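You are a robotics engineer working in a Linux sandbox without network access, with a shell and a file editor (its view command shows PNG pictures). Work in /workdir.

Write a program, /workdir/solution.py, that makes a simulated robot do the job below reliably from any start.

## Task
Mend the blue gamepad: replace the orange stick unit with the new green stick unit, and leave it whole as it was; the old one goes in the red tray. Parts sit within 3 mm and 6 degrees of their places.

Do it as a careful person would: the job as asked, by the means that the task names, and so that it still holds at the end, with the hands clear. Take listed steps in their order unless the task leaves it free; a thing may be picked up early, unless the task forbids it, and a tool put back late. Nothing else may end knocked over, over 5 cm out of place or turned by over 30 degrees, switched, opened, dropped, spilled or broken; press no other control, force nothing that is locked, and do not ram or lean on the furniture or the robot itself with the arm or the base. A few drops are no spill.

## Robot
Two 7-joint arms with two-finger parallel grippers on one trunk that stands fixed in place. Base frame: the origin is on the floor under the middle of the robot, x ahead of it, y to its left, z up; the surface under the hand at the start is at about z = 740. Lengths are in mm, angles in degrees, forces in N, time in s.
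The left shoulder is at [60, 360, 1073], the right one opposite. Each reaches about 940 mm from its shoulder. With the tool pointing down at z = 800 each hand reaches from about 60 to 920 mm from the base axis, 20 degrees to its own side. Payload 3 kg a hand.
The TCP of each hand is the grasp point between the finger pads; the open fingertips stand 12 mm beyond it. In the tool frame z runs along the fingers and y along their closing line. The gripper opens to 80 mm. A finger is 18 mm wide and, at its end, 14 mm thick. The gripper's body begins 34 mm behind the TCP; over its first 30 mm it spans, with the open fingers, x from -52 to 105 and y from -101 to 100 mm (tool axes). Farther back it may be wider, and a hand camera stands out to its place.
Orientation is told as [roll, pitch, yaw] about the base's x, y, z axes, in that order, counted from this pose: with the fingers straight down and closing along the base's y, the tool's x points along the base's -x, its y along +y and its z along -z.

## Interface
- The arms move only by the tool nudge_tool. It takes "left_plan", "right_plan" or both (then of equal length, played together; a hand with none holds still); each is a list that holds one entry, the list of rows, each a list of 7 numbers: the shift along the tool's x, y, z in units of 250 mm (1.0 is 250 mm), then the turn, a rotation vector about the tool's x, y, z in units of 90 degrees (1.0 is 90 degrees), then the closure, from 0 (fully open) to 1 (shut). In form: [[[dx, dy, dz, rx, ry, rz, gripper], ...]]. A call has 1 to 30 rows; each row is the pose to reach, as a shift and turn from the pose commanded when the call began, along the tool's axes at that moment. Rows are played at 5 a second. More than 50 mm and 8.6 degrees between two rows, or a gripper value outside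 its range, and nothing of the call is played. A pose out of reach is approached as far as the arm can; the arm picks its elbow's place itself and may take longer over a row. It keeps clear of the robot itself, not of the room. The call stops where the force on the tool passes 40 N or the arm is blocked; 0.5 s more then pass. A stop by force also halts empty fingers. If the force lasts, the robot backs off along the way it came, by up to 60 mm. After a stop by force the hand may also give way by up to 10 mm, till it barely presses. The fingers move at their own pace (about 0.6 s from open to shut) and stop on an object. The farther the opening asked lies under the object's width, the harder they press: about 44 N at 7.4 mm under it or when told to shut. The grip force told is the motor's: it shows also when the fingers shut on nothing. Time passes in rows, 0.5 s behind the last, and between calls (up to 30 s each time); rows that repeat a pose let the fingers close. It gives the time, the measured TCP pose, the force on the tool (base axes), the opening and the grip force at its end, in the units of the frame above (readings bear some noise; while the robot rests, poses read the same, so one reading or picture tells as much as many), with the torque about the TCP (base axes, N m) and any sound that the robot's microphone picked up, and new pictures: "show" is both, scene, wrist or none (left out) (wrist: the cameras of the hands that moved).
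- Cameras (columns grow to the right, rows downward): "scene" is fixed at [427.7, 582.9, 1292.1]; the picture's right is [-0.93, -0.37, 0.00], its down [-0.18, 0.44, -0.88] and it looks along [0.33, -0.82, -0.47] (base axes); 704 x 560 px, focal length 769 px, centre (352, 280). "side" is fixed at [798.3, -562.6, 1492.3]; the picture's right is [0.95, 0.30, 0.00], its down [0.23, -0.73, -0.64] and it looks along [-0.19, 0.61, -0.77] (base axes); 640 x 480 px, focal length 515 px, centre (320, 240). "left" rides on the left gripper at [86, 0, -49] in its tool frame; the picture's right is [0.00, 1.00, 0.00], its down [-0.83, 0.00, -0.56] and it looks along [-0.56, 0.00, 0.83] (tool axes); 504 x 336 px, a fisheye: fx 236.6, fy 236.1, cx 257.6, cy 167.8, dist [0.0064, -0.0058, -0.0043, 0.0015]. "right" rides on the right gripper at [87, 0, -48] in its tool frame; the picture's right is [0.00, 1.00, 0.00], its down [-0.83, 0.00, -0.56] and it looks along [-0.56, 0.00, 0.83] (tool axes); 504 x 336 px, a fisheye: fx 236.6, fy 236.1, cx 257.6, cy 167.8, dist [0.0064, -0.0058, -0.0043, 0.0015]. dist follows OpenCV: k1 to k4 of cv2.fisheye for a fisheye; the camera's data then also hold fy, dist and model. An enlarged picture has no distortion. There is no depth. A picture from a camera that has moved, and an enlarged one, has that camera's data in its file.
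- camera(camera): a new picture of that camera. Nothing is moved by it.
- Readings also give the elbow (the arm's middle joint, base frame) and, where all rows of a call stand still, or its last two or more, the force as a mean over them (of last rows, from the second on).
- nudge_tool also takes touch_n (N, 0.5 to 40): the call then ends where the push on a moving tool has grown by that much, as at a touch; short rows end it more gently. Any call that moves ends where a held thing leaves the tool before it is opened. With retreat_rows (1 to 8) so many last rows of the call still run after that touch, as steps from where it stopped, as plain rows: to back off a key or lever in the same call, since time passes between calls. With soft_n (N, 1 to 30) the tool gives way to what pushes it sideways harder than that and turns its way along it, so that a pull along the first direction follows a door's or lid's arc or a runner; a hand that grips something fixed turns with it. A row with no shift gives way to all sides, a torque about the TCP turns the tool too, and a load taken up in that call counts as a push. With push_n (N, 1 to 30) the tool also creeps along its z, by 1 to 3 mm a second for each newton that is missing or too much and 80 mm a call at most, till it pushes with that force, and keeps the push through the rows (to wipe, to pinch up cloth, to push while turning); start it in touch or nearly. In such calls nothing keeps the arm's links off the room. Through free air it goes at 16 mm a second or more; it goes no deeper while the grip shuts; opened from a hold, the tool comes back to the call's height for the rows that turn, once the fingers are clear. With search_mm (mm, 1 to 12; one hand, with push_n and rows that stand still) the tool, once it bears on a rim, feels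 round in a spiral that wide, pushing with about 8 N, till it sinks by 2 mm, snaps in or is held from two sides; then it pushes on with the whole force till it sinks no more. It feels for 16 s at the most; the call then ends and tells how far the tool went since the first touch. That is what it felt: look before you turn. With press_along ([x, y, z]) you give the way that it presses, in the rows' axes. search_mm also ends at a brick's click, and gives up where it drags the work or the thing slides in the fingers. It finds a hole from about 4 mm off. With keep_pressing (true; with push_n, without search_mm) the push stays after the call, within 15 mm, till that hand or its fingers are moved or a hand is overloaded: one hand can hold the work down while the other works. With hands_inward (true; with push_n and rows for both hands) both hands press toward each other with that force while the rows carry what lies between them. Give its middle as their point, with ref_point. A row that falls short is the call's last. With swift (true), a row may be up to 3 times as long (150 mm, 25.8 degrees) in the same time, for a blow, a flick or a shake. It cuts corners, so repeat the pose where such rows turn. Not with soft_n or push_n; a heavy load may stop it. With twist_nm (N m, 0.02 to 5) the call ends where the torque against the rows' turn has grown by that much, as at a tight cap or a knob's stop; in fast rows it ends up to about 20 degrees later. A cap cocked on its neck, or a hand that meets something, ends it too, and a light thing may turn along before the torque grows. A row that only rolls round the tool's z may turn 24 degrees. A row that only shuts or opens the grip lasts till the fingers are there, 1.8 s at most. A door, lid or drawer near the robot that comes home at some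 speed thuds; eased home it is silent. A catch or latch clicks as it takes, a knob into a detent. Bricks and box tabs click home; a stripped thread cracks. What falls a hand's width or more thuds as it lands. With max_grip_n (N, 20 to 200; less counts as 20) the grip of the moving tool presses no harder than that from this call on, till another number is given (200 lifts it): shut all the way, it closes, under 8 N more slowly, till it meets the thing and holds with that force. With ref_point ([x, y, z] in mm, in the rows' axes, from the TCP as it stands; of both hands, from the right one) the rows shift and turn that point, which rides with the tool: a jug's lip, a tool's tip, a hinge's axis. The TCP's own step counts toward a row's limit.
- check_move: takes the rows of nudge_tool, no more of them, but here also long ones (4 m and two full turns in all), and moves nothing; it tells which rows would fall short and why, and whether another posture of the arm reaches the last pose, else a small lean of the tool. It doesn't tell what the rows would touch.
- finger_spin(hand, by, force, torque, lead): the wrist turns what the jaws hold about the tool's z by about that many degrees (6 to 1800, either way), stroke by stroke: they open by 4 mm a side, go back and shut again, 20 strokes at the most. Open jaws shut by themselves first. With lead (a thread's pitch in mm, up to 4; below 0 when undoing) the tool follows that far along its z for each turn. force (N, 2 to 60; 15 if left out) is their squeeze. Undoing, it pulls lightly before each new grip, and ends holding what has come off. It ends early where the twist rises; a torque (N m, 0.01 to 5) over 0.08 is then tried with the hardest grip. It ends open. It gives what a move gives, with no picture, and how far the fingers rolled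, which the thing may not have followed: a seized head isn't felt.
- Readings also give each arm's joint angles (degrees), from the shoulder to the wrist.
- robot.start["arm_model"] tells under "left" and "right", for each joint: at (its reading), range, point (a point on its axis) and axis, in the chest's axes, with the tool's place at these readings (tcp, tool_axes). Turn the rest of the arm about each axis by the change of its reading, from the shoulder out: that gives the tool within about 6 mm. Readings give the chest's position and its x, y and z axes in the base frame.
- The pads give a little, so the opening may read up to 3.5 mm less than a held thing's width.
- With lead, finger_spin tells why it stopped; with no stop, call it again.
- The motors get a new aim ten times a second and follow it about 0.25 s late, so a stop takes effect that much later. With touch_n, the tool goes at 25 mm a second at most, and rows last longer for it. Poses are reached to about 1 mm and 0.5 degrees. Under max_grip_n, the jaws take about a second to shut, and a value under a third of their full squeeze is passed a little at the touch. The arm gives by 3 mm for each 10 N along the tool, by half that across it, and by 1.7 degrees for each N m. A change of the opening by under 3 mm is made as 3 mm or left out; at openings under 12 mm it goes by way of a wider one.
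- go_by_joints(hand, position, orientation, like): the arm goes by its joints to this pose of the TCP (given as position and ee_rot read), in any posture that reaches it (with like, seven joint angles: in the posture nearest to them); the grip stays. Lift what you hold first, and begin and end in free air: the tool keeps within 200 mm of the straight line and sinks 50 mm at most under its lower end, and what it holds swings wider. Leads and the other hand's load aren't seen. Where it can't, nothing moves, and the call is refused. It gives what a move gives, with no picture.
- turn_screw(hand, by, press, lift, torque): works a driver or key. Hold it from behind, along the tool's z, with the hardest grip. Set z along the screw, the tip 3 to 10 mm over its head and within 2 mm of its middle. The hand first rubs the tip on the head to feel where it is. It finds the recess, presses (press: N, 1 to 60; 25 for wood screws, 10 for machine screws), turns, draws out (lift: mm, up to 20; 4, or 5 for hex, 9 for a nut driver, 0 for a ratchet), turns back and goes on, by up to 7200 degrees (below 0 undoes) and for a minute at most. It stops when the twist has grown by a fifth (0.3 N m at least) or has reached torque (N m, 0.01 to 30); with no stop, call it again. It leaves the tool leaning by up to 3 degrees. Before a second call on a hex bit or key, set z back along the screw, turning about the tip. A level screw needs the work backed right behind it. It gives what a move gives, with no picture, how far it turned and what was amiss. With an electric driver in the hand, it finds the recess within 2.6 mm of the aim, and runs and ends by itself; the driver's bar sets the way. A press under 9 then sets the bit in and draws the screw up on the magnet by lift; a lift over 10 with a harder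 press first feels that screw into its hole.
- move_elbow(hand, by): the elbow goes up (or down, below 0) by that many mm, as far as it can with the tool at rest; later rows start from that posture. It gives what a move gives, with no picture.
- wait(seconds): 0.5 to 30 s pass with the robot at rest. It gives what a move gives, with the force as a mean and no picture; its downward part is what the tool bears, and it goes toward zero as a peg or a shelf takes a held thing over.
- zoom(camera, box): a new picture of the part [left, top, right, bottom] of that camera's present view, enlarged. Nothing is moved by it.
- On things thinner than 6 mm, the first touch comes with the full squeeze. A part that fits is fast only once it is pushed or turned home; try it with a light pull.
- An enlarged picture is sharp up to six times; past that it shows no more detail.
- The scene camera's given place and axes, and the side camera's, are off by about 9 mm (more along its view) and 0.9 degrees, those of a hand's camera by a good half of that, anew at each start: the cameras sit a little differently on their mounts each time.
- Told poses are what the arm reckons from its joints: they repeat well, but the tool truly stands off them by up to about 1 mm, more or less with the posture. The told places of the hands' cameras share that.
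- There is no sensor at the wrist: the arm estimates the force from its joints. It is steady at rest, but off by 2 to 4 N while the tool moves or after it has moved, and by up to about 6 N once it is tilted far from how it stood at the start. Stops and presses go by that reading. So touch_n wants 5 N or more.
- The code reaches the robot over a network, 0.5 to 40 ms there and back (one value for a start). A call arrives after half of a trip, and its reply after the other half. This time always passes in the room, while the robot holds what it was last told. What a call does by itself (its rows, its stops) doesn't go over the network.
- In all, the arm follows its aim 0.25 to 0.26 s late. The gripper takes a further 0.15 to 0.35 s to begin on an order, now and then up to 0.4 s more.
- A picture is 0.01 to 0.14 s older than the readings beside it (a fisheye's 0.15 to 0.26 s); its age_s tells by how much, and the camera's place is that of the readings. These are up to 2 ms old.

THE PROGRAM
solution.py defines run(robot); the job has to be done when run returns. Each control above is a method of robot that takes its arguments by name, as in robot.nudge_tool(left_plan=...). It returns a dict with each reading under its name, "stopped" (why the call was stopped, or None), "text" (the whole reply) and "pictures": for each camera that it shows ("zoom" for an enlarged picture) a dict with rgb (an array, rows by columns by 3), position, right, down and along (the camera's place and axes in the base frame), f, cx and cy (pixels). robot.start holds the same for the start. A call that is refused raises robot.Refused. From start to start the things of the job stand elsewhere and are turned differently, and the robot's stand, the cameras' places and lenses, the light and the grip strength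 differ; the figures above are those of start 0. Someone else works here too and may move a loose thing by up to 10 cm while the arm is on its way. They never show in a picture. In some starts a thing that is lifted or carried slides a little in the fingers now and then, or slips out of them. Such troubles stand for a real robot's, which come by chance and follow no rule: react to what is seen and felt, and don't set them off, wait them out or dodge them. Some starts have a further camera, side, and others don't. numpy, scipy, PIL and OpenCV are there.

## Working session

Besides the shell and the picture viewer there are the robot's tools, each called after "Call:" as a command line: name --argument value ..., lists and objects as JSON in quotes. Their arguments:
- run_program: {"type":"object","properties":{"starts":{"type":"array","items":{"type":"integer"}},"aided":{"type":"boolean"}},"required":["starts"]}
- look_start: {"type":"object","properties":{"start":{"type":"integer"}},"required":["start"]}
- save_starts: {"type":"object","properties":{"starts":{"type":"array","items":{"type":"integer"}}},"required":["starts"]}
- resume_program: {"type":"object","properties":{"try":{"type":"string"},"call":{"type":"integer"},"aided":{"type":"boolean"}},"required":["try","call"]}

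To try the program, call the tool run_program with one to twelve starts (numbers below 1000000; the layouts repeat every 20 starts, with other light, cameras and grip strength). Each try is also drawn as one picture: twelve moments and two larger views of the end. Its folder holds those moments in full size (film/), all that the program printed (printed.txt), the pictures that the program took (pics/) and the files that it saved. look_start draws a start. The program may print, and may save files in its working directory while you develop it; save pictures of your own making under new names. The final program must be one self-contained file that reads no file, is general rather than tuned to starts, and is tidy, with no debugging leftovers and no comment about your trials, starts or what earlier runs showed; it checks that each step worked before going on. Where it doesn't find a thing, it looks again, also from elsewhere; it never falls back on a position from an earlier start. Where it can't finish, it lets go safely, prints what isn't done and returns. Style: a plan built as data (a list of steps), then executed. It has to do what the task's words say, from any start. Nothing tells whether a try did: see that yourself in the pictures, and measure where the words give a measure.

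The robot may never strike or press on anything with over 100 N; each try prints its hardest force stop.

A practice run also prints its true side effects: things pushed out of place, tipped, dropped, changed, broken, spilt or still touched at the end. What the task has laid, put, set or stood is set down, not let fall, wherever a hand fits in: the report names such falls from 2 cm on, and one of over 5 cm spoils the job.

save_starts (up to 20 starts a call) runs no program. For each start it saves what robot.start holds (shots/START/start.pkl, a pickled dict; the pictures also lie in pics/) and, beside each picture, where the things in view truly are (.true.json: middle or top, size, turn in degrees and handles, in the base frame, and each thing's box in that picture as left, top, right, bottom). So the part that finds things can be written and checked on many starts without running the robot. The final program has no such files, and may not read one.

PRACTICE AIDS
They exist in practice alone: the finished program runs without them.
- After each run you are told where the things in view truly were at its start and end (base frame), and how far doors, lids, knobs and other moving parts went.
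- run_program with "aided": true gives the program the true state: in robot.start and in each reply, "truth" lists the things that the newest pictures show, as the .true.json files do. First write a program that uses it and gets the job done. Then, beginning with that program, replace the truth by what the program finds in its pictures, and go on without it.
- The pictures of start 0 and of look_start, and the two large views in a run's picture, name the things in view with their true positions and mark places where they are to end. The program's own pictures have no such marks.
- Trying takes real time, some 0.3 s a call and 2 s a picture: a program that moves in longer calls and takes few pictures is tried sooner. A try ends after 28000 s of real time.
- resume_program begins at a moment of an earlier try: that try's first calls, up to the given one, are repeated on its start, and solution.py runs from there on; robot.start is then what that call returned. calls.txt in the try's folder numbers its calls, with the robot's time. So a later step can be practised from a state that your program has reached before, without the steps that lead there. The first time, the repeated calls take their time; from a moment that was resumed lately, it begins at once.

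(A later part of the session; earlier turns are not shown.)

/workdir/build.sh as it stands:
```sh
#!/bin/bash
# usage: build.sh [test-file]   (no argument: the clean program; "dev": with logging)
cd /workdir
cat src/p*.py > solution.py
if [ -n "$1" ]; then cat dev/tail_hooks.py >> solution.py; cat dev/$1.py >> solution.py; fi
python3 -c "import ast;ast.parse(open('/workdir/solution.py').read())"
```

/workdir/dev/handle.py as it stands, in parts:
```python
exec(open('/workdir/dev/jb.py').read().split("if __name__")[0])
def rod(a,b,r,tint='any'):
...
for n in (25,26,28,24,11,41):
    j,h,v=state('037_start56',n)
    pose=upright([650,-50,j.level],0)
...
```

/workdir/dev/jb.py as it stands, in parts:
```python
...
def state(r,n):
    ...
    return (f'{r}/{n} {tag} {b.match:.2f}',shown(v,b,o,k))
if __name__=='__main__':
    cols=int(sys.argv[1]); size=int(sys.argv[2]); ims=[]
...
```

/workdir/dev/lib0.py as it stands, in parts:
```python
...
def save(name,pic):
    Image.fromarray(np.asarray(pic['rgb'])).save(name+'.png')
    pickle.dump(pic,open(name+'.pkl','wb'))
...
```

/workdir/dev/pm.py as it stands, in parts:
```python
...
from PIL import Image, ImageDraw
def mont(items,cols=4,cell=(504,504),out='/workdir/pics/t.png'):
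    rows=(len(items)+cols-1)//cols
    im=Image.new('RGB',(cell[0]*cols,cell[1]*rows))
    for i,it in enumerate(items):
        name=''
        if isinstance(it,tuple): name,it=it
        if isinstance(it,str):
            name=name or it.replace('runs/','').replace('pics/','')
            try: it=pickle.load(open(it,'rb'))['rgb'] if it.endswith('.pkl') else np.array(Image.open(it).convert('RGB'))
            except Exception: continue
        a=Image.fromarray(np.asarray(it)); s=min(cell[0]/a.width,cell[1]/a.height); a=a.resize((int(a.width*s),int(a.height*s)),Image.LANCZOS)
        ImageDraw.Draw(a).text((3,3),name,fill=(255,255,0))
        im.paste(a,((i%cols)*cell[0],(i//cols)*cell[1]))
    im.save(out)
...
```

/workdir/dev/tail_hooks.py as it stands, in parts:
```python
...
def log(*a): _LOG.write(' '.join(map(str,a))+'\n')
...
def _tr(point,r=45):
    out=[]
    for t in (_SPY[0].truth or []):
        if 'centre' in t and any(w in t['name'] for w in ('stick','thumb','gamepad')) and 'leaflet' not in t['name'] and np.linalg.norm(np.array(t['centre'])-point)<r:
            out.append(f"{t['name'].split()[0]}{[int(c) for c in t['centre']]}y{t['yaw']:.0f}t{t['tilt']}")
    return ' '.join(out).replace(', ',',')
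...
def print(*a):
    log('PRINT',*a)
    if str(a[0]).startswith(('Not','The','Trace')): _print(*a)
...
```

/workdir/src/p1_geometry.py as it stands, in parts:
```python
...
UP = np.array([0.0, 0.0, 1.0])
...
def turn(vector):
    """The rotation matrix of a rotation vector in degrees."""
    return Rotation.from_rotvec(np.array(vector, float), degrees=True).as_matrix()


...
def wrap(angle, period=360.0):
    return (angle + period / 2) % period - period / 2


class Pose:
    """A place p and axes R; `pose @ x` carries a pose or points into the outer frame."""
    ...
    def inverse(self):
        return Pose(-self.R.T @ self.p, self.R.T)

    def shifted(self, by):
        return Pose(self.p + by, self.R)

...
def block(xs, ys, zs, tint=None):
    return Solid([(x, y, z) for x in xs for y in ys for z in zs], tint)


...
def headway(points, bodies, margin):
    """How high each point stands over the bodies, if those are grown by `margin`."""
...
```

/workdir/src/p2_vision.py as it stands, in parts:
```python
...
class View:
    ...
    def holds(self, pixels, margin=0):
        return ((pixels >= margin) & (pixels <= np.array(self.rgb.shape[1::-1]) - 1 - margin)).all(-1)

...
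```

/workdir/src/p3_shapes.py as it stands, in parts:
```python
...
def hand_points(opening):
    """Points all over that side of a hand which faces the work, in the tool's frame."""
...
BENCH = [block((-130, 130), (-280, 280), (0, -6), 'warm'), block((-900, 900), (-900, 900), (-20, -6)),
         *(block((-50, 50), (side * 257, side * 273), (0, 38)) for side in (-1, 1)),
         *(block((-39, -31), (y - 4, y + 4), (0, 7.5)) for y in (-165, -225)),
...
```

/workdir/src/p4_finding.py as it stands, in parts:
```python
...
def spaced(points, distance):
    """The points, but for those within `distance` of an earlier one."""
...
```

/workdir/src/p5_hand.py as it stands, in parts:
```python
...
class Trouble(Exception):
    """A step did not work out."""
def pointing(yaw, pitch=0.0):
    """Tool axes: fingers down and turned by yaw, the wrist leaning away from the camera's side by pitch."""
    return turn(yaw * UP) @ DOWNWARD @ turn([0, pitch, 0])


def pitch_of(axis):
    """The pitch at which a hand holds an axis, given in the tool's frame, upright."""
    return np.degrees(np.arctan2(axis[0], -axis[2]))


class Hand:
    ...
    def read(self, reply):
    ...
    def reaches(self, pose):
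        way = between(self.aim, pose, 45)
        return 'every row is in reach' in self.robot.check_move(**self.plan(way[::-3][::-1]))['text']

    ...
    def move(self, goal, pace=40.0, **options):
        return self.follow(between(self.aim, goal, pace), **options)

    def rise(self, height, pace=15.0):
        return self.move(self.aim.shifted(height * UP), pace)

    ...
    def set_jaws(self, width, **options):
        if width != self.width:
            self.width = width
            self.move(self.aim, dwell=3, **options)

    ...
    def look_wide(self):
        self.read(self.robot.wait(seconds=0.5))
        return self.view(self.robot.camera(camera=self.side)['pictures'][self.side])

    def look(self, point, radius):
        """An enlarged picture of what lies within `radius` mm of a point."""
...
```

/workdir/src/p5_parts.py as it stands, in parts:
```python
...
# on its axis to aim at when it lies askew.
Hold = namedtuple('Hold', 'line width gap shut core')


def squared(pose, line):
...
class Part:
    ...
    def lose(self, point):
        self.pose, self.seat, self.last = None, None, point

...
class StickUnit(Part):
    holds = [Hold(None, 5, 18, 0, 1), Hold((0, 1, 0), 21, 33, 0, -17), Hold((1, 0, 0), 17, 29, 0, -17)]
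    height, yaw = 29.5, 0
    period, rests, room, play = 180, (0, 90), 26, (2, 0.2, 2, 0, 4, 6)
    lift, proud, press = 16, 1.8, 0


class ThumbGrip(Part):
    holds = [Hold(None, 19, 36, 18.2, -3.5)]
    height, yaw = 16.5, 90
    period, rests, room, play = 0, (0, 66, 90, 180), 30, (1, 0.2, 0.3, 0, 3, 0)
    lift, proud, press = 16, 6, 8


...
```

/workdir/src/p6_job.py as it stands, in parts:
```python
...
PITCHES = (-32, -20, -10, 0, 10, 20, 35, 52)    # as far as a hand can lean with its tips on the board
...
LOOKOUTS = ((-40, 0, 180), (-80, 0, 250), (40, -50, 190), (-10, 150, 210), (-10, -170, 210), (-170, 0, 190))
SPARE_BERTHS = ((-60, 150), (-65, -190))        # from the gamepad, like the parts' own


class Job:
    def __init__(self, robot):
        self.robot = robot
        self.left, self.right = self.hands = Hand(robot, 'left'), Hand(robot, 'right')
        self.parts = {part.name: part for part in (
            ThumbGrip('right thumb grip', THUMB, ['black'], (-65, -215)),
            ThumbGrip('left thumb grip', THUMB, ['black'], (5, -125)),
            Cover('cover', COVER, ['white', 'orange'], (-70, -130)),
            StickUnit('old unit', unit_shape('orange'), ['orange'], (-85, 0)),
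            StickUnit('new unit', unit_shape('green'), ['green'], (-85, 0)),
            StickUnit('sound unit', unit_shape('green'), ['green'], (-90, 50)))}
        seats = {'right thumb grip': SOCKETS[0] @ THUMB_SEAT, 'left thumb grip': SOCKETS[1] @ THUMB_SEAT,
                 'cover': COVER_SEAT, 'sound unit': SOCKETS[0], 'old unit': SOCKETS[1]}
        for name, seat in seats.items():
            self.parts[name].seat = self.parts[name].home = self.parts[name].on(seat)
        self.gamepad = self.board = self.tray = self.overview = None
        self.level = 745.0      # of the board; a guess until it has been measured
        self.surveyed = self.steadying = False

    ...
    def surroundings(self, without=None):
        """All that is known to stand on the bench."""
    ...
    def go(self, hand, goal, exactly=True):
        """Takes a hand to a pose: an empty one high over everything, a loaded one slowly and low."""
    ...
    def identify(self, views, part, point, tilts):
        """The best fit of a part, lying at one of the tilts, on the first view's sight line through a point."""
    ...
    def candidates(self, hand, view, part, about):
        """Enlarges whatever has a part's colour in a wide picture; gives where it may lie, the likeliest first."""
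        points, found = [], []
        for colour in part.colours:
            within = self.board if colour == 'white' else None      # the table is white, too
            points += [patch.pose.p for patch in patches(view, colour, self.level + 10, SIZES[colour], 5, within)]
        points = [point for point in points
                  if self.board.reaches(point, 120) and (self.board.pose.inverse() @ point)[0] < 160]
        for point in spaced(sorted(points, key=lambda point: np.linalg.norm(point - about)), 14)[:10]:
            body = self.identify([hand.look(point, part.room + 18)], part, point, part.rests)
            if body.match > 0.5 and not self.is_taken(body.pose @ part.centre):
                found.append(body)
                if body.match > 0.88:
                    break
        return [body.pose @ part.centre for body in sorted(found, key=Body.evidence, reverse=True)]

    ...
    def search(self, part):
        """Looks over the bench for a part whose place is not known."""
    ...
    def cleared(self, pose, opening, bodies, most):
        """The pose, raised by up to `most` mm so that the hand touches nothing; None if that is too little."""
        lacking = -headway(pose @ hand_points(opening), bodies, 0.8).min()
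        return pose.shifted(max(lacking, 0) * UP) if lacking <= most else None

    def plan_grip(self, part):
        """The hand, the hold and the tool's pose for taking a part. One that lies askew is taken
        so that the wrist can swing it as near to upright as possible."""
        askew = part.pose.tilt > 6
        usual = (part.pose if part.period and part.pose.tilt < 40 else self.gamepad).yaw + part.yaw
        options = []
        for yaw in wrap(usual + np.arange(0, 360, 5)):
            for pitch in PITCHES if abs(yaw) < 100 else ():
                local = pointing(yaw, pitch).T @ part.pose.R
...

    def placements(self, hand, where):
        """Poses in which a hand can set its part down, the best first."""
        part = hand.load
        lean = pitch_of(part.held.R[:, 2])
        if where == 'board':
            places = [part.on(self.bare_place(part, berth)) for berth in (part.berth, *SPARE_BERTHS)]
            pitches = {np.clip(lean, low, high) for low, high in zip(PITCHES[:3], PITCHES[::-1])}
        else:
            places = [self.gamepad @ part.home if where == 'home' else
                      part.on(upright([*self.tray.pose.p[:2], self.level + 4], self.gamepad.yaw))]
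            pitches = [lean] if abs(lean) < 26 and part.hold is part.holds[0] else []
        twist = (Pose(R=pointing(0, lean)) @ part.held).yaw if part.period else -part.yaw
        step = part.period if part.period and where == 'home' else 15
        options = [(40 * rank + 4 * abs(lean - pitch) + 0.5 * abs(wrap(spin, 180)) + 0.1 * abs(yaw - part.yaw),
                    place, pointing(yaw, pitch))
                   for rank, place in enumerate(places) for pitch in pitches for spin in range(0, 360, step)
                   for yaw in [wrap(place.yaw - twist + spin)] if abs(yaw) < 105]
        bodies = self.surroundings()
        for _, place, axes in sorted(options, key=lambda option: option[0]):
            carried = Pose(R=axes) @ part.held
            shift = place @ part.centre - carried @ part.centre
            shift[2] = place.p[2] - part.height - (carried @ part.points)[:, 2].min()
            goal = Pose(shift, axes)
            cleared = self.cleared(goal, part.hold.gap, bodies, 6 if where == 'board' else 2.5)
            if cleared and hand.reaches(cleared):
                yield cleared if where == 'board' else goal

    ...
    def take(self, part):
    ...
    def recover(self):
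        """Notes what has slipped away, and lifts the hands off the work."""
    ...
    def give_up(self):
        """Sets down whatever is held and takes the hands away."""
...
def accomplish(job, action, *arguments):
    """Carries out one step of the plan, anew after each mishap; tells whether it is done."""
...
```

```bash
cd /workdir && cp -r src old/src_v5 && python3 - <<'E'
import re
p='src/p3_shapes.py'; s=open(p).read()
s=s.replace("block((-50, 50), (side * 257, side * 273), (0, 38))","block((-50, 50), (side * 263, side * 273), (0, 37))")
open(p,'w').write(s)
E
cat > dev/gripmap.py <<'E'
exec(open('/workdir/dev/jb.py').read().split("if __name__")[0])
import multiprocessing as mp
name=sys.argv[1]; step=float(sys.argv[2]); tilt=float(sys.argv[3]) if len(sys.argv)>3 else 0
j,h,v=state('037_start56',26)
Hand.reaches=lambda s,p:True
part=j.parts[name]; part.seat=None
if name!='new unit': j.parts['new unit'].pose=None
rng=np.random.default_rng(1)
bodies=j.surroundings(part)
def one(xy):
    x,y=xy; rng=np.random.default_rng(int(x*1000+y)%2**31)
    R=turn(rng.uniform(0,360)*UP)@turn([0,tilt,0])@turn((rng.integers(4)*90)*UP) if tilt else turn(rng.uniform(0,360)*UP)
    floor=j.level if j.board.reaches(np.array([x,y,0])) else j.level-6
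    z=floor-((part.points-part.centre)@R[2]).min()
    pose=Pose(np.array([x,y,z])-R@part.centre,R)
    hull=np.concatenate([np.linspace(s.points,s.middle,4).reshape(-1,3) for s in part.solids]+[(s.points[:,None]+s.points[None]).reshape(-1,3)[::3]/2 for s in part.solids])
    if headway(pose@hull+0.3*UP,bodies,0).min()<0: return (x,y,-1,0)
    part.pose=pose; t=time.process_time()
    try:
        hand,hold,grip=j.plan_grip(part); k=part.holds.index(hold) if hold in part.holds else 3
    except Trouble: k=9
    return (x,y,k,time.process_time()-t)
pts=[(x,y) for x in np.arange(490,830,step) for y in np.arange(-370,270,step)]
def near(xy):
    ring=np.array([[xy[0]+r*np.cos(a),xy[1]+r*np.sin(a),j.level+1] for r in (15,25,35,48) for a in np.arange(0,6.3,.4)])
    return headway(ring,bodies,0).min()<-3
pts=[p for p in pts if near(p)]
print(len(pts))
with mp.Pool(2) as P: res=P.map(one,pts,8)
im=np.full((700,1300,3),255,np.uint8); col={-1:(200,200,200),0:(0,170,0),1:(0,0,255),2:(0,200,200),3:(200,0,200),9:(255,0,0)}
for x,y,k,t in res: cv2.circle(im,(int((275-y)*2),int((835-x)*2)),int(step*.8),col[k],-1)
from PIL import Image; Image.fromarray(im).save('/workdir/pics/t.png')
print({k:sum(r[2]==k for r in res) for k in col},'max time',max(r[3] for r in res))
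E
time python3 dev/gripmap.py 'new unit' 8
```

```text
2247
{-1: 1195, 0: 1043, 1: 0, 2: 0, 3: 0, 9: 9} max time 7.2951436009999995
real	1m15.382s
user	2m23.108s
sys	0m0.355s
```

```bash
cd /workdir && for d in runs/0{1,2,3}*; do [ -f $d/log.txt ] && ! grep -q '@@@@@' $d/log.txt && grep -H 'no longer where\|left the tool; the commanded pose is now the measured one.\]$' $d/log.txt | grep -v max_grip | cut -c1-150; done | head -40
```

```text
runs/020_start27/log.txt:#127 t161 r [ 559.3 -234.5  826.9] err [12.7 13.3  6.7] 1.7 F [1 0 7] o 0.0 g 18.9  ['stopped in row 4 (right hand): the held
runs/020_start29/log.txt:#50 t59 l [642.3  48.9 826.8] err [18.3 41.6  0.3] 6.7 F [-1  2  0] o 0.0 g 26.0  ['stopped in row 5 (left hand): the held th
runs/020_start31/log.txt:!!!!! the cover is no longer where it was
runs/020_start31/log.txt:PRINT the cover is no longer where it was
runs/020_start35/log.txt:!!!!! the left thumb grip is no longer where it was
runs/020_start35/log.txt:PRINT the left thumb grip is no longer where it was
runs/020_start35/log.txt:!!!!! the right thumb grip is no longer where it was
runs/020_start35/log.txt:PRINT the right thumb grip is no longer where it was
runs/020_start35/log.txt:!!!!! the right thumb grip is no longer where it was
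runs/020_start35/log.txt:PRINT the right thumb grip is no longer where it was
runs/020_start35/log.txt:!!!!! the right thumb grip is no longer where it was
runs/020_start35/log.txt:PRINT the right thumb grip is no longer where it was
runs/020_start35/log.txt:PRINT Not done: bring right thumb grip home - the right thumb grip is no longer where it was
runs/026_start10/log.txt:!!!!! the cover is no longer where it was
runs/026_start10/log.txt:PRINT bring: the cover is no longer where it was
runs/030_start42/log.txt:!!!!! the left thumb grip is no longer where it was
runs/030_start42/log.txt:PRINT Hitch: the left thumb grip is no longer where it was
runs/030_start44/log.txt:#316 t312 r 5 [ 684.3 -226.7  775. ] y90p-0 err [-0.2  0.1 -5.7] 0.1 F [1 1 0] o 18.4 g 4.1  ['stopped in row 4 (right hand):
runs/037_start54/log.txt:#74 t93 r 12 [ 564.  -164.7  775.1] y90p0 err [ 8.9 29.2  9.1] 0.4 F [1 1 1] E [ 300 -335 1293] o 18.4 g 0.1  ['stopped in ro
```

View /workdir/pics/t.png

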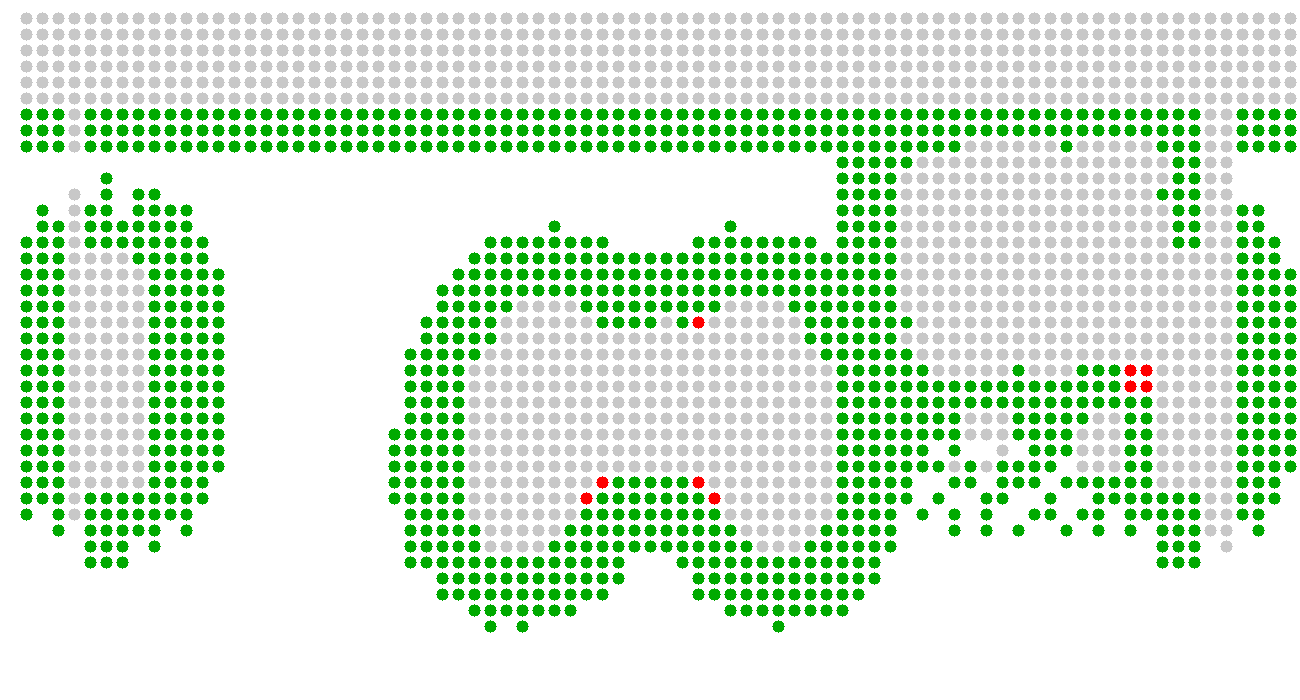

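```bash
cd /workdir && (python3 dev/gripmap.py 'left thumb grip' 10; cp pics/t.png pics/m1.png; python3 dev/gripmap.py 'cover' 12;  cp pics/t.png pics/m2.png; python3 dev/gripmap.py 'new unit' 14 90;  cp pics/t.png pics/m3.png; python3 dev/gripmap.py 'left thumb grip' 14 66;  cp pics/t.png pics/m4.png; python3 - <<'E'
from PIL import Image
im=Image.new('RGB',(1300,700))
for k in range(4): im.paste(Image.open(f'/workdir/pics/m{k+1}.png').resize((650,350),Image.LANCZOS),(650*(k%2),350*(k//2)))
im.save('/workdir/pics/t.png')
E
) 2>&1
```

```text
1407
{-1: 708, 0: 666, 1: 0, 2: 0, 3: 0, 9: 33} max time 4.199027971
1008
{-1: 860, 0: 99, 1: 47, 2: 0, 3: 0, 9: 2} max time 2.2276058279999997
760
{-1: 422, 0: 239, 1: 34, 2: 20, 3: 0, 9: 45} max time 2.8924390009999996
760
{-1: 398, 0: 289, 1: 0, 2: 0, 3: 0, 9: 73} max time 1.4394063160000012
```

View /workdir/pics/t.png

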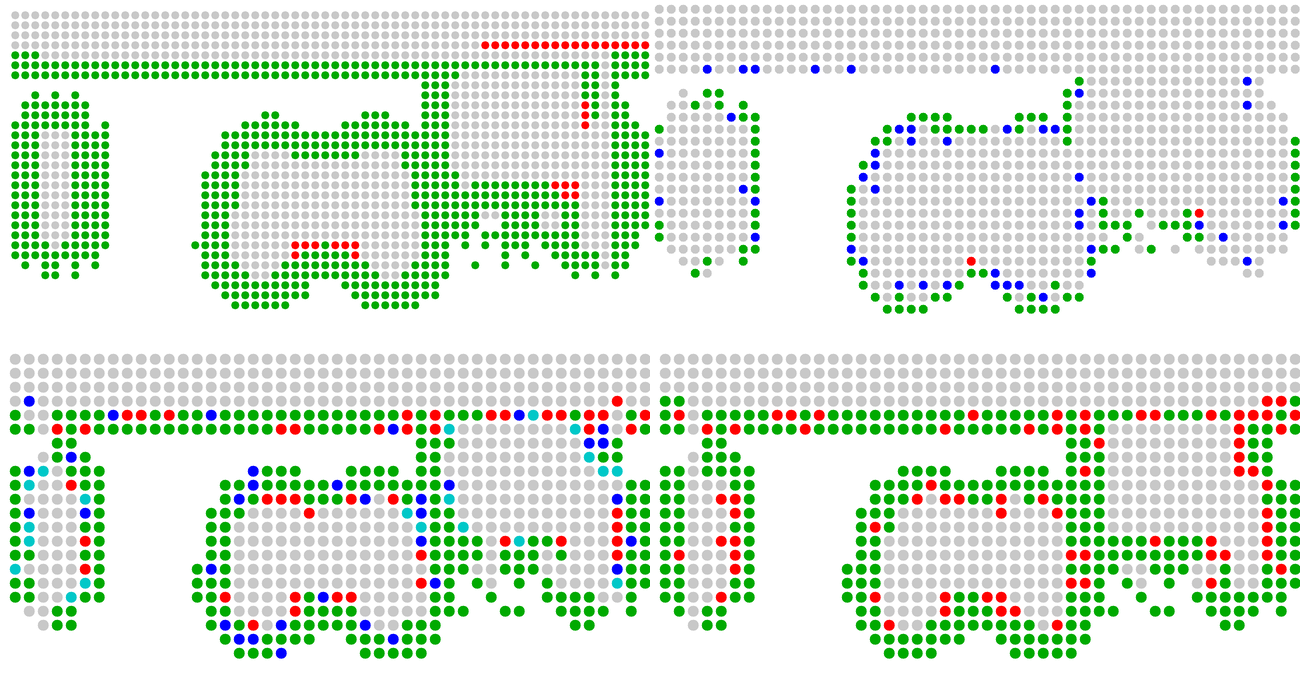

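```bash
cd /workdir && python3 - <<'E'
p='src/p6_job.py'; s=open(p).read()
a=s.index("    def plan_grip(self, part):"); b=s.index("    def placements(self")
new='''    def ways_to_grip(self, part):
        """Hands, holds and tool axes for taking a part, the best first. One that lies askew is best
        taken so that the wrist can swing it as near to upright as possible."""
        usual = (part.pose if part.period and part.pose.tilt < 40 else self.gamepad).yaw + part.yaw
        if self.steadying:
            return [(self.right, part.holds[0], pointing(usual, -15))]
        options = []
        for yaw in wrap(usual + np.arange(0, 360, 5)):
            for pitch in PITCHES if abs(yaw) < 100 else ():
                axes = pointing(yaw, pitch)
                local = axes.T @ part.pose.R
                lean = pitch_of(local[:, 2])
                for rank, hold in enumerate(part.holds):
                    skew = np.degrees(np.arccos(min(1, abs(local[1] @ hold.line))) if hold.line
                                      else np.arcsin(min(1, abs(local[1, 2]))))
                    cost = 0.3 * abs(pitch) + 3 * skew + 40 * rank + 0.3 * abs(wrap(yaw - usual, part.period or 360))
                    cost += 600 if hold.line == LENGTHWISE else (
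                        3 * max(lean - PITCHES[-1], PITCHES[0] - lean, 0) + min(abs(lean), 60))
                    cost += 60 * sum(np.abs(failed - axes).max() < 0.3 for failed in part.failed_grips)
                    if skew < 28:
                        options += [(cost + 45 * (hand is self.left), hand, hold, axes) for hand in self.hands]
        return [option[1:] for option in sorted(options, key=lambda option: option[0])]

    def plan_grip(self, part):
        """The hand, the hold and the tool's pose for taking a part. Where room is short,
        the fingers are opened less widely and may take it with the sides of their pads."""
        askew, ways, bodies = part.pose.tilt > 6, self.ways_to_grip(part), self.surroundings(part)
        for narrow, aside in ((False, 0), (True, 0), (True, -5), (True, 5)):
            for hand, hold, axes in ways:
                core = part.pose @ [0, 0, hold.core * (askew or hold is not part.holds[0])]
                grip = Pose(core + aside * axes[:, 0], axes)
                grip.p[2] = max(grip.p[2], (part.pose @ part.points)[:, 2].max() - 20)
                hold = hold._replace(gap=hold.width + 7) if narrow else hold
                if np.linalg.norm(grip @ [0, 0, -210] - hand.shoulder) < 805:
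                    grip = self.cleared(grip, hold.gap, bodies, 13 + 3 * narrow if askew else 3 + 3 * narrow)
                    if grip and hand.reaches(grip):
                        return hand, hold, grip
        part.lose(part.pose.p)
        raise Trouble(f'the {part.name} lies where no hand can take it')

'''
s=s[:a]+new+s[b:]
open(p,'w').write(s)
p='src/p5_parts.py'; s=open(p).read()
s=s.replace("Hold = namedtuple('Hold', 'line width gap shut core')\n","Hold = namedtuple('Hold', 'line width gap shut core')\nLENGTHWISE = (0, 0, 1)\n")
s=s.replace("Hold((1, 0, 0), 17, 29, 0, -17)]","Hold((1, 0, 0), 17, 29, 0, -17),\n             Hold(LENGTHWISE, 30, 43, 0, -14)]")
s=s.replace("holds = [Hold(None, 19, 36, 18.2, -3.5)]","holds = [Hold(None, 19, 36, 18.2, -3.5), Hold(LENGTHWISE, 16, 32, 13, -8)]")
open(p,'w').write(s)
p='dev/gripmap.py'; s=open(p).read()
s=s.replace("k=part.holds.index(hold) if hold in part.holds else 3","k=2 if hold.line==LENGTHWISE else min(1,part.holds.index(hold)) if hold in part.holds else 3")
open(p,'w').write(s)
E
cat > dev/maps.sh <<'E'
cd /workdir
python3 dev/gripmap.py 'left thumb grip' 10; cp pics/t.png pics/m1.png; python3 dev/gripmap.py 'new unit' 10;  cp pics/t.png pics/m2.png; python3 dev/gripmap.py 'new unit' 14 90;  cp pics/t.png pics/m3.png; python3 dev/gripmap.py 'left thumb grip' 14 66;  cp pics/t.png pics/m4.png; python3 - <<'F'
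from PIL import Image
im=Image.new('RGB',(1300,700))
for k in range(4): im.paste(Image.open(f'/workdir/pics/m{k+1}.png').resize((650,350),Image.LANCZOS),(650*(k%2),350*(k//2)))
im.save('/workdir/pics/t.png')
F
E
time bash dev/maps.sh
```

```text
1407
{-1: 708, 0: 666, 1: 0, 2: 0, 3: 25, 9: 8} max time 16.163812829
1407
{-1: 782, 0: 621, 1: 0, 2: 0, 3: 4, 9: 0} max time 20.47677743
760
{-1: 422, 0: 240, 1: 54, 2: 38, 3: 5, 9: 1} max time 13.498455262999997
760
{-1: 398, 0: 296, 1: 0, 2: 53, 3: 8, 9: 5} max time 8.871543419999998
real	5m48.954s
user	11m13.643s
sys	0m1.101s
```

View /workdir/pics/t.png

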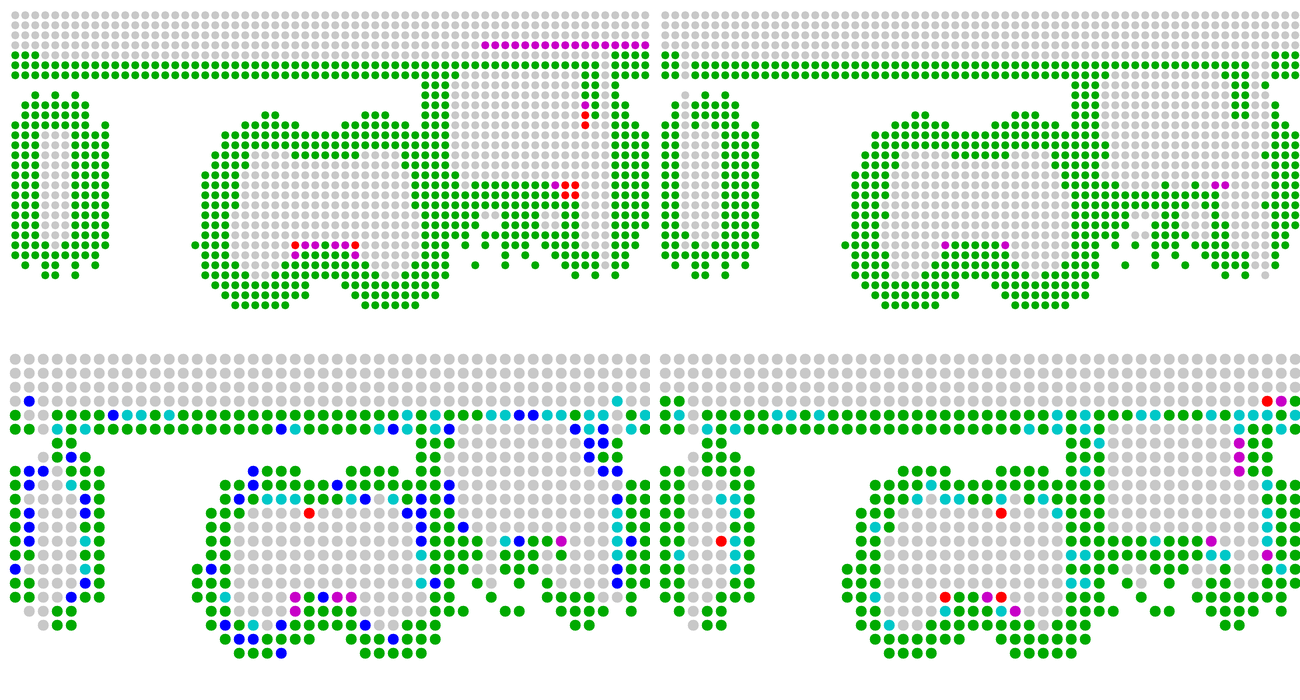

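```bash
cd /workdir && cat dev/shove.py && grep -n "def ways_to_grip" -A42 src/p6_job.py
```

```text
import random as _rnd
_R=[None]; _odd={}; _bp=Job.bare_place; _rel=Job.release
def _place(self,part,berth):
    usual=_bp(self,part,berth)
    if _R[0] is None: _R[0]=_rnd.Random(int(abs(self.robot.start['right_position'][0]*1000))+SEED)
    r=_R[0]
    if berth is not part.berth or _odd.get(part.name,1) is None: return usual
    if part.name not in _odd:
        for _ in range(300):
            a=r.uniform(0,6.283); d=r.uniform(40,100); p=usual.p+[d*np.cos(a),d*np.sin(a),0]
            if part.name=='cover' and (self.gamepad.inverse()@p)[0]>-100 and r.random()<0.9: continue
            pose=upright(p,r.uniform(-40,40)); pts=part.on(pose)@(part.box*[1.25,1.25,1]); pts[:,2]=self.level
            h=headway(pts,self.surroundings(part),0)
            if h.min()>-0.5:
                _odd[part.name]=(pose.shifted([0,0,-h.min()]),usual); break
        else: _odd[part.name]=None; return usual
    return _odd[part.name][0]
Job.bare_place=_place
def _release(self,hand,place):
    part=hand.load; _rel(self,hand,place)
    if _odd.get(part.name):
        log('@@@@@ shoved',part.name,(self.gamepad.inverse()@place.p).round(0)); _later.append((part,part.on(_odd[part.name][1]))); _odd[part.name]=None
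Job.release=_release
_later=[]; _b1=Job.bring
def _b2(self,name,where):
    for part,pose in list(_later):
        if part.name==name and where=='home': part.pose=pose; _later.remove((part,pose))
    return _b1(self,name,where)
Job.bring=_b2
SEED=1
339:    def ways_to_grip(self, part):
340-        """Hands, holds and tool axes for taking a part, the best first. One that lies askew is best
341-        taken so that the wrist can swing it as near to upright as possible."""
342-        usual = (part.pose if part.period and part.pose.tilt < 40 else self.gamepad).yaw + part.yaw
343-        if self.steadying:
344-            return [(self.right, part.holds[0], pointing(usual, -15))]
345-        options = []
346-        for yaw in wrap(usual + np.arange(0, 360, 5)):
347-            for pitch in PITCHES if abs(yaw) < 100 else ():
348-                axes = pointing(yaw, pitch)
349-                local = axes.T @ part.pose.R
350-                lean = pitch_of(local[:, 2])
351-                for rank, hold in enumerate(part.holds):
352-                    skew = np.degrees(np.arccos(min(1, abs(local[1] @ hold.line))) if hold.line
353-                                      else np.arcsin(min(1, abs(local[1, 2]))))
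354-                    cost = 0.3 * abs(pitch) + 3 * skew + 40 * rank + 0.3 * abs(wrap(yaw - usual, part.period or 360))
355-                    cost += 600 if hold.line == LENGTHWISE else (
356-                        3 * max(lean - PITCHES[-1], PITCHES[0] - lean, 0) + min(abs(lean), 60))
357-                    cost += 60 * sum(np.abs(failed - axes).max() < 0.3 for failed in part.failed_grips)
358-                    if skew < 28:
359-                        options += [(cost + 45 * (hand is self.left), hand, hold, axes) for hand in self.hands]
360-        return [option[1:] for option in sorted(options, key=lambda option: option[0])]
361-
362-    def plan_grip(self, part):
363-        """The hand, the hold and the tool's pose for taking a part. Where room is short,
364-        the fingers are opened less widely and may take it with the sides of their pads."""
365-        askew, ways, bodies = part.pose.tilt > 6, self.ways_to_grip(part), self.surroundings(part)
366-        for narrow, aside in ((False, 0), (True, 0), (True, -5), (True, 5)):
367-            for hand, hold, axes in ways:
368-                core = part.pose @ [0, 0, hold.core * (askew or hold is not part.holds[0])]
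369-                grip = Pose(core + aside * axes[:, 0], axes)
370-                grip.p[2] = max(grip.p[2], (part.pose @ part.points)[:, 2].max() - 20)
371-                hold = hold._replace(gap=hold.width + 7) if narrow else hold
372-                if np.linalg.norm(grip @ [0, 0, -210] - hand.shoulder) < 805:
373-                    grip = self.cleared(grip, hold.gap, bodies, 13 + 3 * narrow if askew else 3 + 3 * narrow)
374-                    if grip and hand.reaches(grip):
375-                        return hand, hold, grip
376-        part.lose(part.pose.p)
377-        raise Trouble(f'the {part.name} lies where no hand can take it')
378-
379-    def placements(self, hand, where):
380-        """Poses in which a hand can set its part down, the best first."""
381-        part = hand.load
```

```bash
cd /workdir && python3 - <<'E'
p='src/p6_job.py'; s=open(p).read()
old=s[s.index("        points = [point for point in points\n"):s.index("            body = self.identify([hand.look(point, part.room + 18)]")]
new='''        points = [point for point in points
                  if self.board.reaches(point, 120) and (self.board.pose.inverse() @ point)[0] < 160]
        nooks = [self.gamepad @ [x, side * y, 10] for x, y in NOOKS for side in (-1, 1) if 'black' in part.colours]
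        points, nooks = (spaced(sorted(some, key=lambda point: np.linalg.norm(point - about)), 14)
                         for some in (points, nooks))
        for point in points[:10] + nooks:
'''
s=s.replace(old,new)
s=s.replace("SPARE_BERTHS = ((-60, 150), (-65, -190))        # from the gamepad, like the parts' own\n",
"SPARE_BERTHS = ((-60, 150), (-65, -190))        # from the gamepad, like the parts' own\nNOOKS = ((-34, 14), (-54, 40), (-72, 68), (-35, 94), (0, 91), (36, 80), (56, 52), (44, 18))     # in its shadow\n")
open(p,'w').write(s)
E
cat > dev/nook.py <<'E'

import random as _rnd
def _run(robot):
    job=Job(robot); r=_rnd.Random(int(abs(robot.start['right_position'][0]*1000))+SEED)
    names=[n for n in NAMES if accomplish(job,'bring',n,'board')]
    for k in range(COUNT):
        if not names or _time.time()-_T0>1500: break
        name=names[k%len(names)]; part=job.parts[name]
        try:
            if not part.pose: job.search(part)
            hand=job.take(part)
            x,y=r.choice(SPOTS); target=job.gamepad@[x+r.uniform(-3,3),r.choice((-1,1))*(y+r.uniform(-3,3)),0]
            axes=pointing(r.uniform(-90,90),r.choice(TILTS)); carried=Pose(R=axes)@part.held
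            pose=Pose(target-carried@part.centre,axes)
            pts=np.r_[hand_points(part.hold.gap),part.held@part.box]
            pose=pose.shifted((2-headway(pose@pts,job.surroundings(),1).min())*UP)
            job.go(hand,pose.shifted(25*UP)); hand.move(pose,pace=8,touch_n=8)
            hand.set_jaws(part.hold.gap); hand.load=None; part.lose(hand.pose.p); hand.rise(50)
            hand.look_wide(); log('@@@@@ laid',name,(job.gamepad.inverse()@target).round(0),_tr(target,30))
        except (Trouble,robot.Refused) as t: job.recover()
        ok=accomplish(job,'bring',name,'board'); log('@@@@@ result',ok)
        if not ok: names.remove(name); job.give_up()
    job.give_up()
_pg=Job.plan_grip
def _pg2(self,part):
    t=_time.process_time(); o=_pg(self,part); log('     plan',part.name,o[0].side,o[1],f'tilt {part.pose.tilt:.0f}',(o[2].inverse()@part.pose).p.round(1),f'{_time.process_time()-t:.1f}s'); return o
Job.plan_grip=_pg2
SEED=1; COUNT=8; NAMES=['right thumb grip','new unit']; TILTS=(-30,0,45,52,52)
SPOTS=((-34,14),(-36,26),(-50,38),(-35,95),(0,92),(36,81),(57,52),(44,18),(44,5))
E
./build.sh nook; grep -n "nooks" src/p6_job.py; awk 'length>120' src/*.py
```

```text
276:        nooks = [self.gamepad @ [x, side * y, 10] for x, y in NOOKS for side in (-1, 1) if 'black' in part.colours]
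277:        points, nooks = (spaced(sorted(some, key=lambda point: np.linalg.norm(point - about)), 14)
278:                         for some in (points, nooks))
279:        for point in points[:10] + nooks:
```

Call:
run_program --starts '[16,3,8,12]' --aided true

```text
start 16: the program ran to its end; ended at 357 s after 296 calls; force stops 0; side effects: none; picture: runs/038_start16/film.png
truly, at the start (base frame, mm): green stick unit middle [687.0, 158.0, 761.0], turned -64.0 degrees; black thumb grip middle [626.0, -32.0, 787.0], turned -90.0 degrees; black thumb grip middle [626.0, -67.0, 787.0], turned -90.0 degrees; stick cover middle [629.0, -50.0, 771.0], turned -90.0 degrees; mend tray top [710.0, -245.0, 750.0], turned -90.0 degrees; red tray middle [710.0, -245.0, 757.0], turned -90.0 degrees; blue gamepad middle [622.0, -50.0, 760.0], turned -90.0 degrees; blue jack plug middle [738.0, -476.0, 746.0], turned -90.0 degrees; brown work board middle [650.0, -50.0, 762.0], turned -90.0 degrees; yellow cloth middle [599.0, 502.0, 763.0], its own corners [[597.0, 508.0, 741.0], [569.0, 407.0, 741.0], [582.0, 477.0, 800.0], [620.0, 620.0, 741.0]], 22% lying open; yellow jack plug middle [766.0, -494.0, 746.0], turned -90.0 degrees; blue patch lead middle [604.0, -578.0, 742.0]; yellow patch lead middle [629.0, -578.0, 742.0]; white patch lead middle [654.0, -578.0, 742.0]; blue gamepad leaflet middle [912.0, -32.0, 873.0], turned -92.0 degrees; red patch lead middle [681.0, -578.0, 742.0]
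truly, at the end (base frame, mm): green stick unit middle [544.0, -52.0, 761.0], turned -164.0 degrees; black thumb grip middle [626.0, -32.0, 787.0], turned -90.0 degrees; black thumb grip middle [563.0, -264.0, 754.0], turned 153.0 degrees; stick cover middle [629.0, -50.0, 771.0], turned -90.0 degrees; mend tray top [710.0, -245.0, 750.0], turned -90.0 degrees; yellow cloth middle [599.0, 502.0, 763.0], its own corners [[597.0, 508.0, 741.0], [569.0, 407.0, 741.0], [582.0, 477.0, 800.0], [620.0, 620.0, 741.0]], 22% lying open; blue patch lead middle [604.0, -578.0, 742.0]; yellow patch lead middle [629.0, -578.0, 742.0]; white patch lead middle [654.0, -578.0, 742.0]; red patch lead middle [681.0, -578.0, 742.0]; blue jack plug middle [738.0, -476.0, 746.0], turned -90.0 degrees; green patch lead middle [708.0, -578.0, 742.0]; red tray middle [710.0, -245.0, 757.0], turned -90.0 degrees; yellow jack plug middle [766.0, -494.0, 746.0], turned -90.0 degrees; white jack plug middle [795.0, -512.0, 746.0], turned -90.0 degrees; red jack plug middle [823.0, -530.0, 746.0], turned -90.0 degrees

start 3: the program ran to its end; ended at 342 s after 281 calls; force stops 0; side effects: none; picture: runs/038_start3/film.png
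truly, at the start (base frame, mm): green stick unit middle [804.0, 178.0, 763.0], turned 61.0 degrees; black thumb grip middle [676.0, 18.0, 787.0], turned -90.0 degrees; black thumb grip middle [676.0, -17.0, 787.0], turned -90.0 degrees; stick cover middle [679.0, 0.0, 771.0], turned -90.0 degrees; mend tray top [760.0, -195.0, 750.0], turned -90.0 degrees; blue gamepad middle [672.0, 0.0, 760.0], turned -90.0 degrees; brown work board middle [700.0, 0.0, 762.0], turned -90.0 degrees; red tray middle [760.0, -195.0, 757.0], turned -90.0 degrees; blue patch lead middle [654.0, -528.0, 742.0]; blue jack plug middle [788.0, -426.0, 746.0], turned -90.0 degrees
truly, at the end (base frame, mm): green stick unit middle [595.0, 1.0, 761.0], turned 90.0 degrees; green stick unit middle [676.0, -17.0, 772.0], turned -90.0 degrees; black thumb grip middle [676.0, 18.0, 787.0], turned -90.0 degrees; black thumb grip middle [614.0, -215.0, 754.0], turned -90.0 degrees; stick cover middle [679.0, 0.0, 771.0], turned -90.0 degrees; mend tray top [760.0, -195.0, 750.0], turned -90.0 degrees; yellow cloth middle [649.0, 552.0, 763.0], its own corners [[647.0, 558.0, 741.0], [619.0, 457.0, 741.0], [631.0, 527.0, 800.0], [670.0, 670.0, 741.0]], 22% lying open; blue patch lead middle [654.0, -528.0, 742.0]; yellow patch lead middle [679.0, -528.0, 742.0]; white patch lead middle [704.0, -528.0, 742.0]; red patch lead middle [731.0, -528.0, 742.0]; green patch lead middle [758.0, -528.0, 742.0]; blue jack plug middle [788.0, -426.0, 746.0], turned -90.0 degrees; yellow jack plug middle [816.0, -444.0, 746.0], turned -90.0 degrees; red tray middle [760.0, -195.0, 757.0], turned -90.0 degrees; white jack plug middle [844.0, -462.0, 746.0], turned -90.0 degrees

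start 8: the program ran to its end; ended at 412 s after 356 calls; force stops 1, the hardest at 40 N; side effects: none; picture: runs/038_start8/film.png
truly, at the start (base frame, mm): green stick unit middle [698.0, 62.0, 761.0], turned 86.0 degrees; black thumb grip middle [626.0, 68.0, 787.0], turned -90.0 degrees; black thumb grip middle [626.0, 33.0, 787.0], turned -90.0 degrees; stick cover middle [629.0, 50.0, 771.0], turned -90.0 degrees; mend tray top [710.0, -145.0, 750.0], turned -90.0 degrees; blue gamepad middle [622.0, 50.0, 760.0], turned -90.0 degrees; brown work board middle [650.0, 50.0, 762.0], turned -90.0 degrees; red tray middle [710.0, -145.0, 757.0], turned -90.0 degrees; yellow cloth middle [599.0, 601.0, 763.0], its own corners [[598.0, 608.0, 741.0], [569.0, 507.0, 741.0], [582.0, 577.0, 800.0], [620.0, 719.0, 741.0]], 22% lying open; blue jack plug middle [738.0, -376.0, 746.0], turned -90.0 degrees; blue gamepad leaflet middle [907.0, 25.0, 873.0], turned -89.0 degrees; blue patch lead middle [603.0, -478.0, 742.0]; yellow patch lead middle [628.0, -478.0, 742.0]; white patch lead middle [654.0, -478.0, 742.0]; yellow jack plug middle [766.0, -394.0, 746.0], turned -90.0 degrees; red patch lead middle [681.0, -478.0, 742.0]
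truly, at the end (base frame, mm): green stick unit middle [545.0, 51.0, 762.0], turned 90.0 degrees; green stick unit middle [639.0, 31.0, 772.0], turned -85.0 degrees; black thumb grip middle [636.0, 66.0, 787.0], turned -85.0 degrees; black thumb grip middle [698.0, 33.0, 754.0], turned 9.0 degrees; stick cover middle [641.0, 48.0, 771.0], turned -85.0 degrees; mend tray top [710.0, -145.0, 750.0], turned -90.0 degrees; blue gamepad middle [633.0, 48.0, 760.0], turned -85.0 degrees; brown work board middle [650.0, 50.0, 762.0], turned -90.0 degrees; yellow cloth middle [599.0, 601.0, 763.0], its own corners [[598.0, 608.0, 741.0], [569.0, 507.0, 741.0], [582.0, 577.0, 800.0], [620.0, 719.0, 741.0]], 22% lying open; red tray middle [710.0, -145.0, 757.0], turned -90.0 degrees; blue gamepad leaflet middle [907.0, 25.0, 873.0], turned -89.0 degrees
RuntimeError: dev time guard

start 12: the program ran to its end; ended at 485 s after 384 calls; force stops 0; side effects: none; picture: runs/038_start12/film.png
truly, at the start (base frame, mm): green stick unit middle [722.0, -137.0, 761.0], turned -173.0 degrees; black thumb grip middle [626.0, -82.0, 787.0], turned -90.0 degrees; black thumb grip middle [626.0, -117.0, 787.0], turned -90.0 degrees; stick cover middle [629.0, -100.0, 771.0], turned -90.0 degrees; mend tray top [710.0, -295.0, 750.0], turned -90.0 degrees; blue gamepad middle [622.0, -100.0, 760.0], turned -90.0 degrees; brown work board middle [650.0, -100.0, 762.0], turned -90.0 degrees; blue gamepad leaflet middle [904.0, -75.0, 873.0], turned -92.0 degrees; red tray middle [710.0, -295.0, 757.0], turned -90.0 degrees; yellow cloth middle [599.0, 452.0, 763.0], its own corners [[597.0, 458.0, 741.0], [569.0, 357.0, 741.0], [582.0, 427.0, 800.0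], [620.0, 570.0, 741.0]], 22% lying open
truly, at the end (base frame, mm): green stick unit middle [544.0, -99.0, 761.0], turned 90.0 degrees; green stick unit middle [625.0, -118.0, 772.0], turned -91.0 degrees; black thumb grip middle [626.0, -83.0, 787.0], turned -91.0 degrees; black thumb grip middle [680.0, -108.0, 755.0], turned -155.0 degrees; stick cover middle [628.0, -100.0, 771.0], turned -91.0 degrees; orange stick unit middle [626.0, -83.0, 772.0], turned -91.0 degrees; mend tray top [710.0, -295.0, 750.0], turned -90.0 degrees; blue gamepad middle [621.0, -100.0, 760.0], turned -91.0 degrees; brown work board middle [650.0, -100.0, 762.0], turned -90.0 degrees; yellow cloth middle [599.0, 452.0, 763.0], its own corners [[597.0, 458.0, 741.0], [569.0, 357.0, 741.0], [582.0, 427.0, 800.0], [620.0, 570.0, 741.0]], 22% lying open; red tray middle [710.0, -295.0, 757.0], turned -90.0 degrees; blue gamepad leaflet middle [904.0, -75.0, 873.0], turned -92.0 degrees
RuntimeError: dev time guard
```

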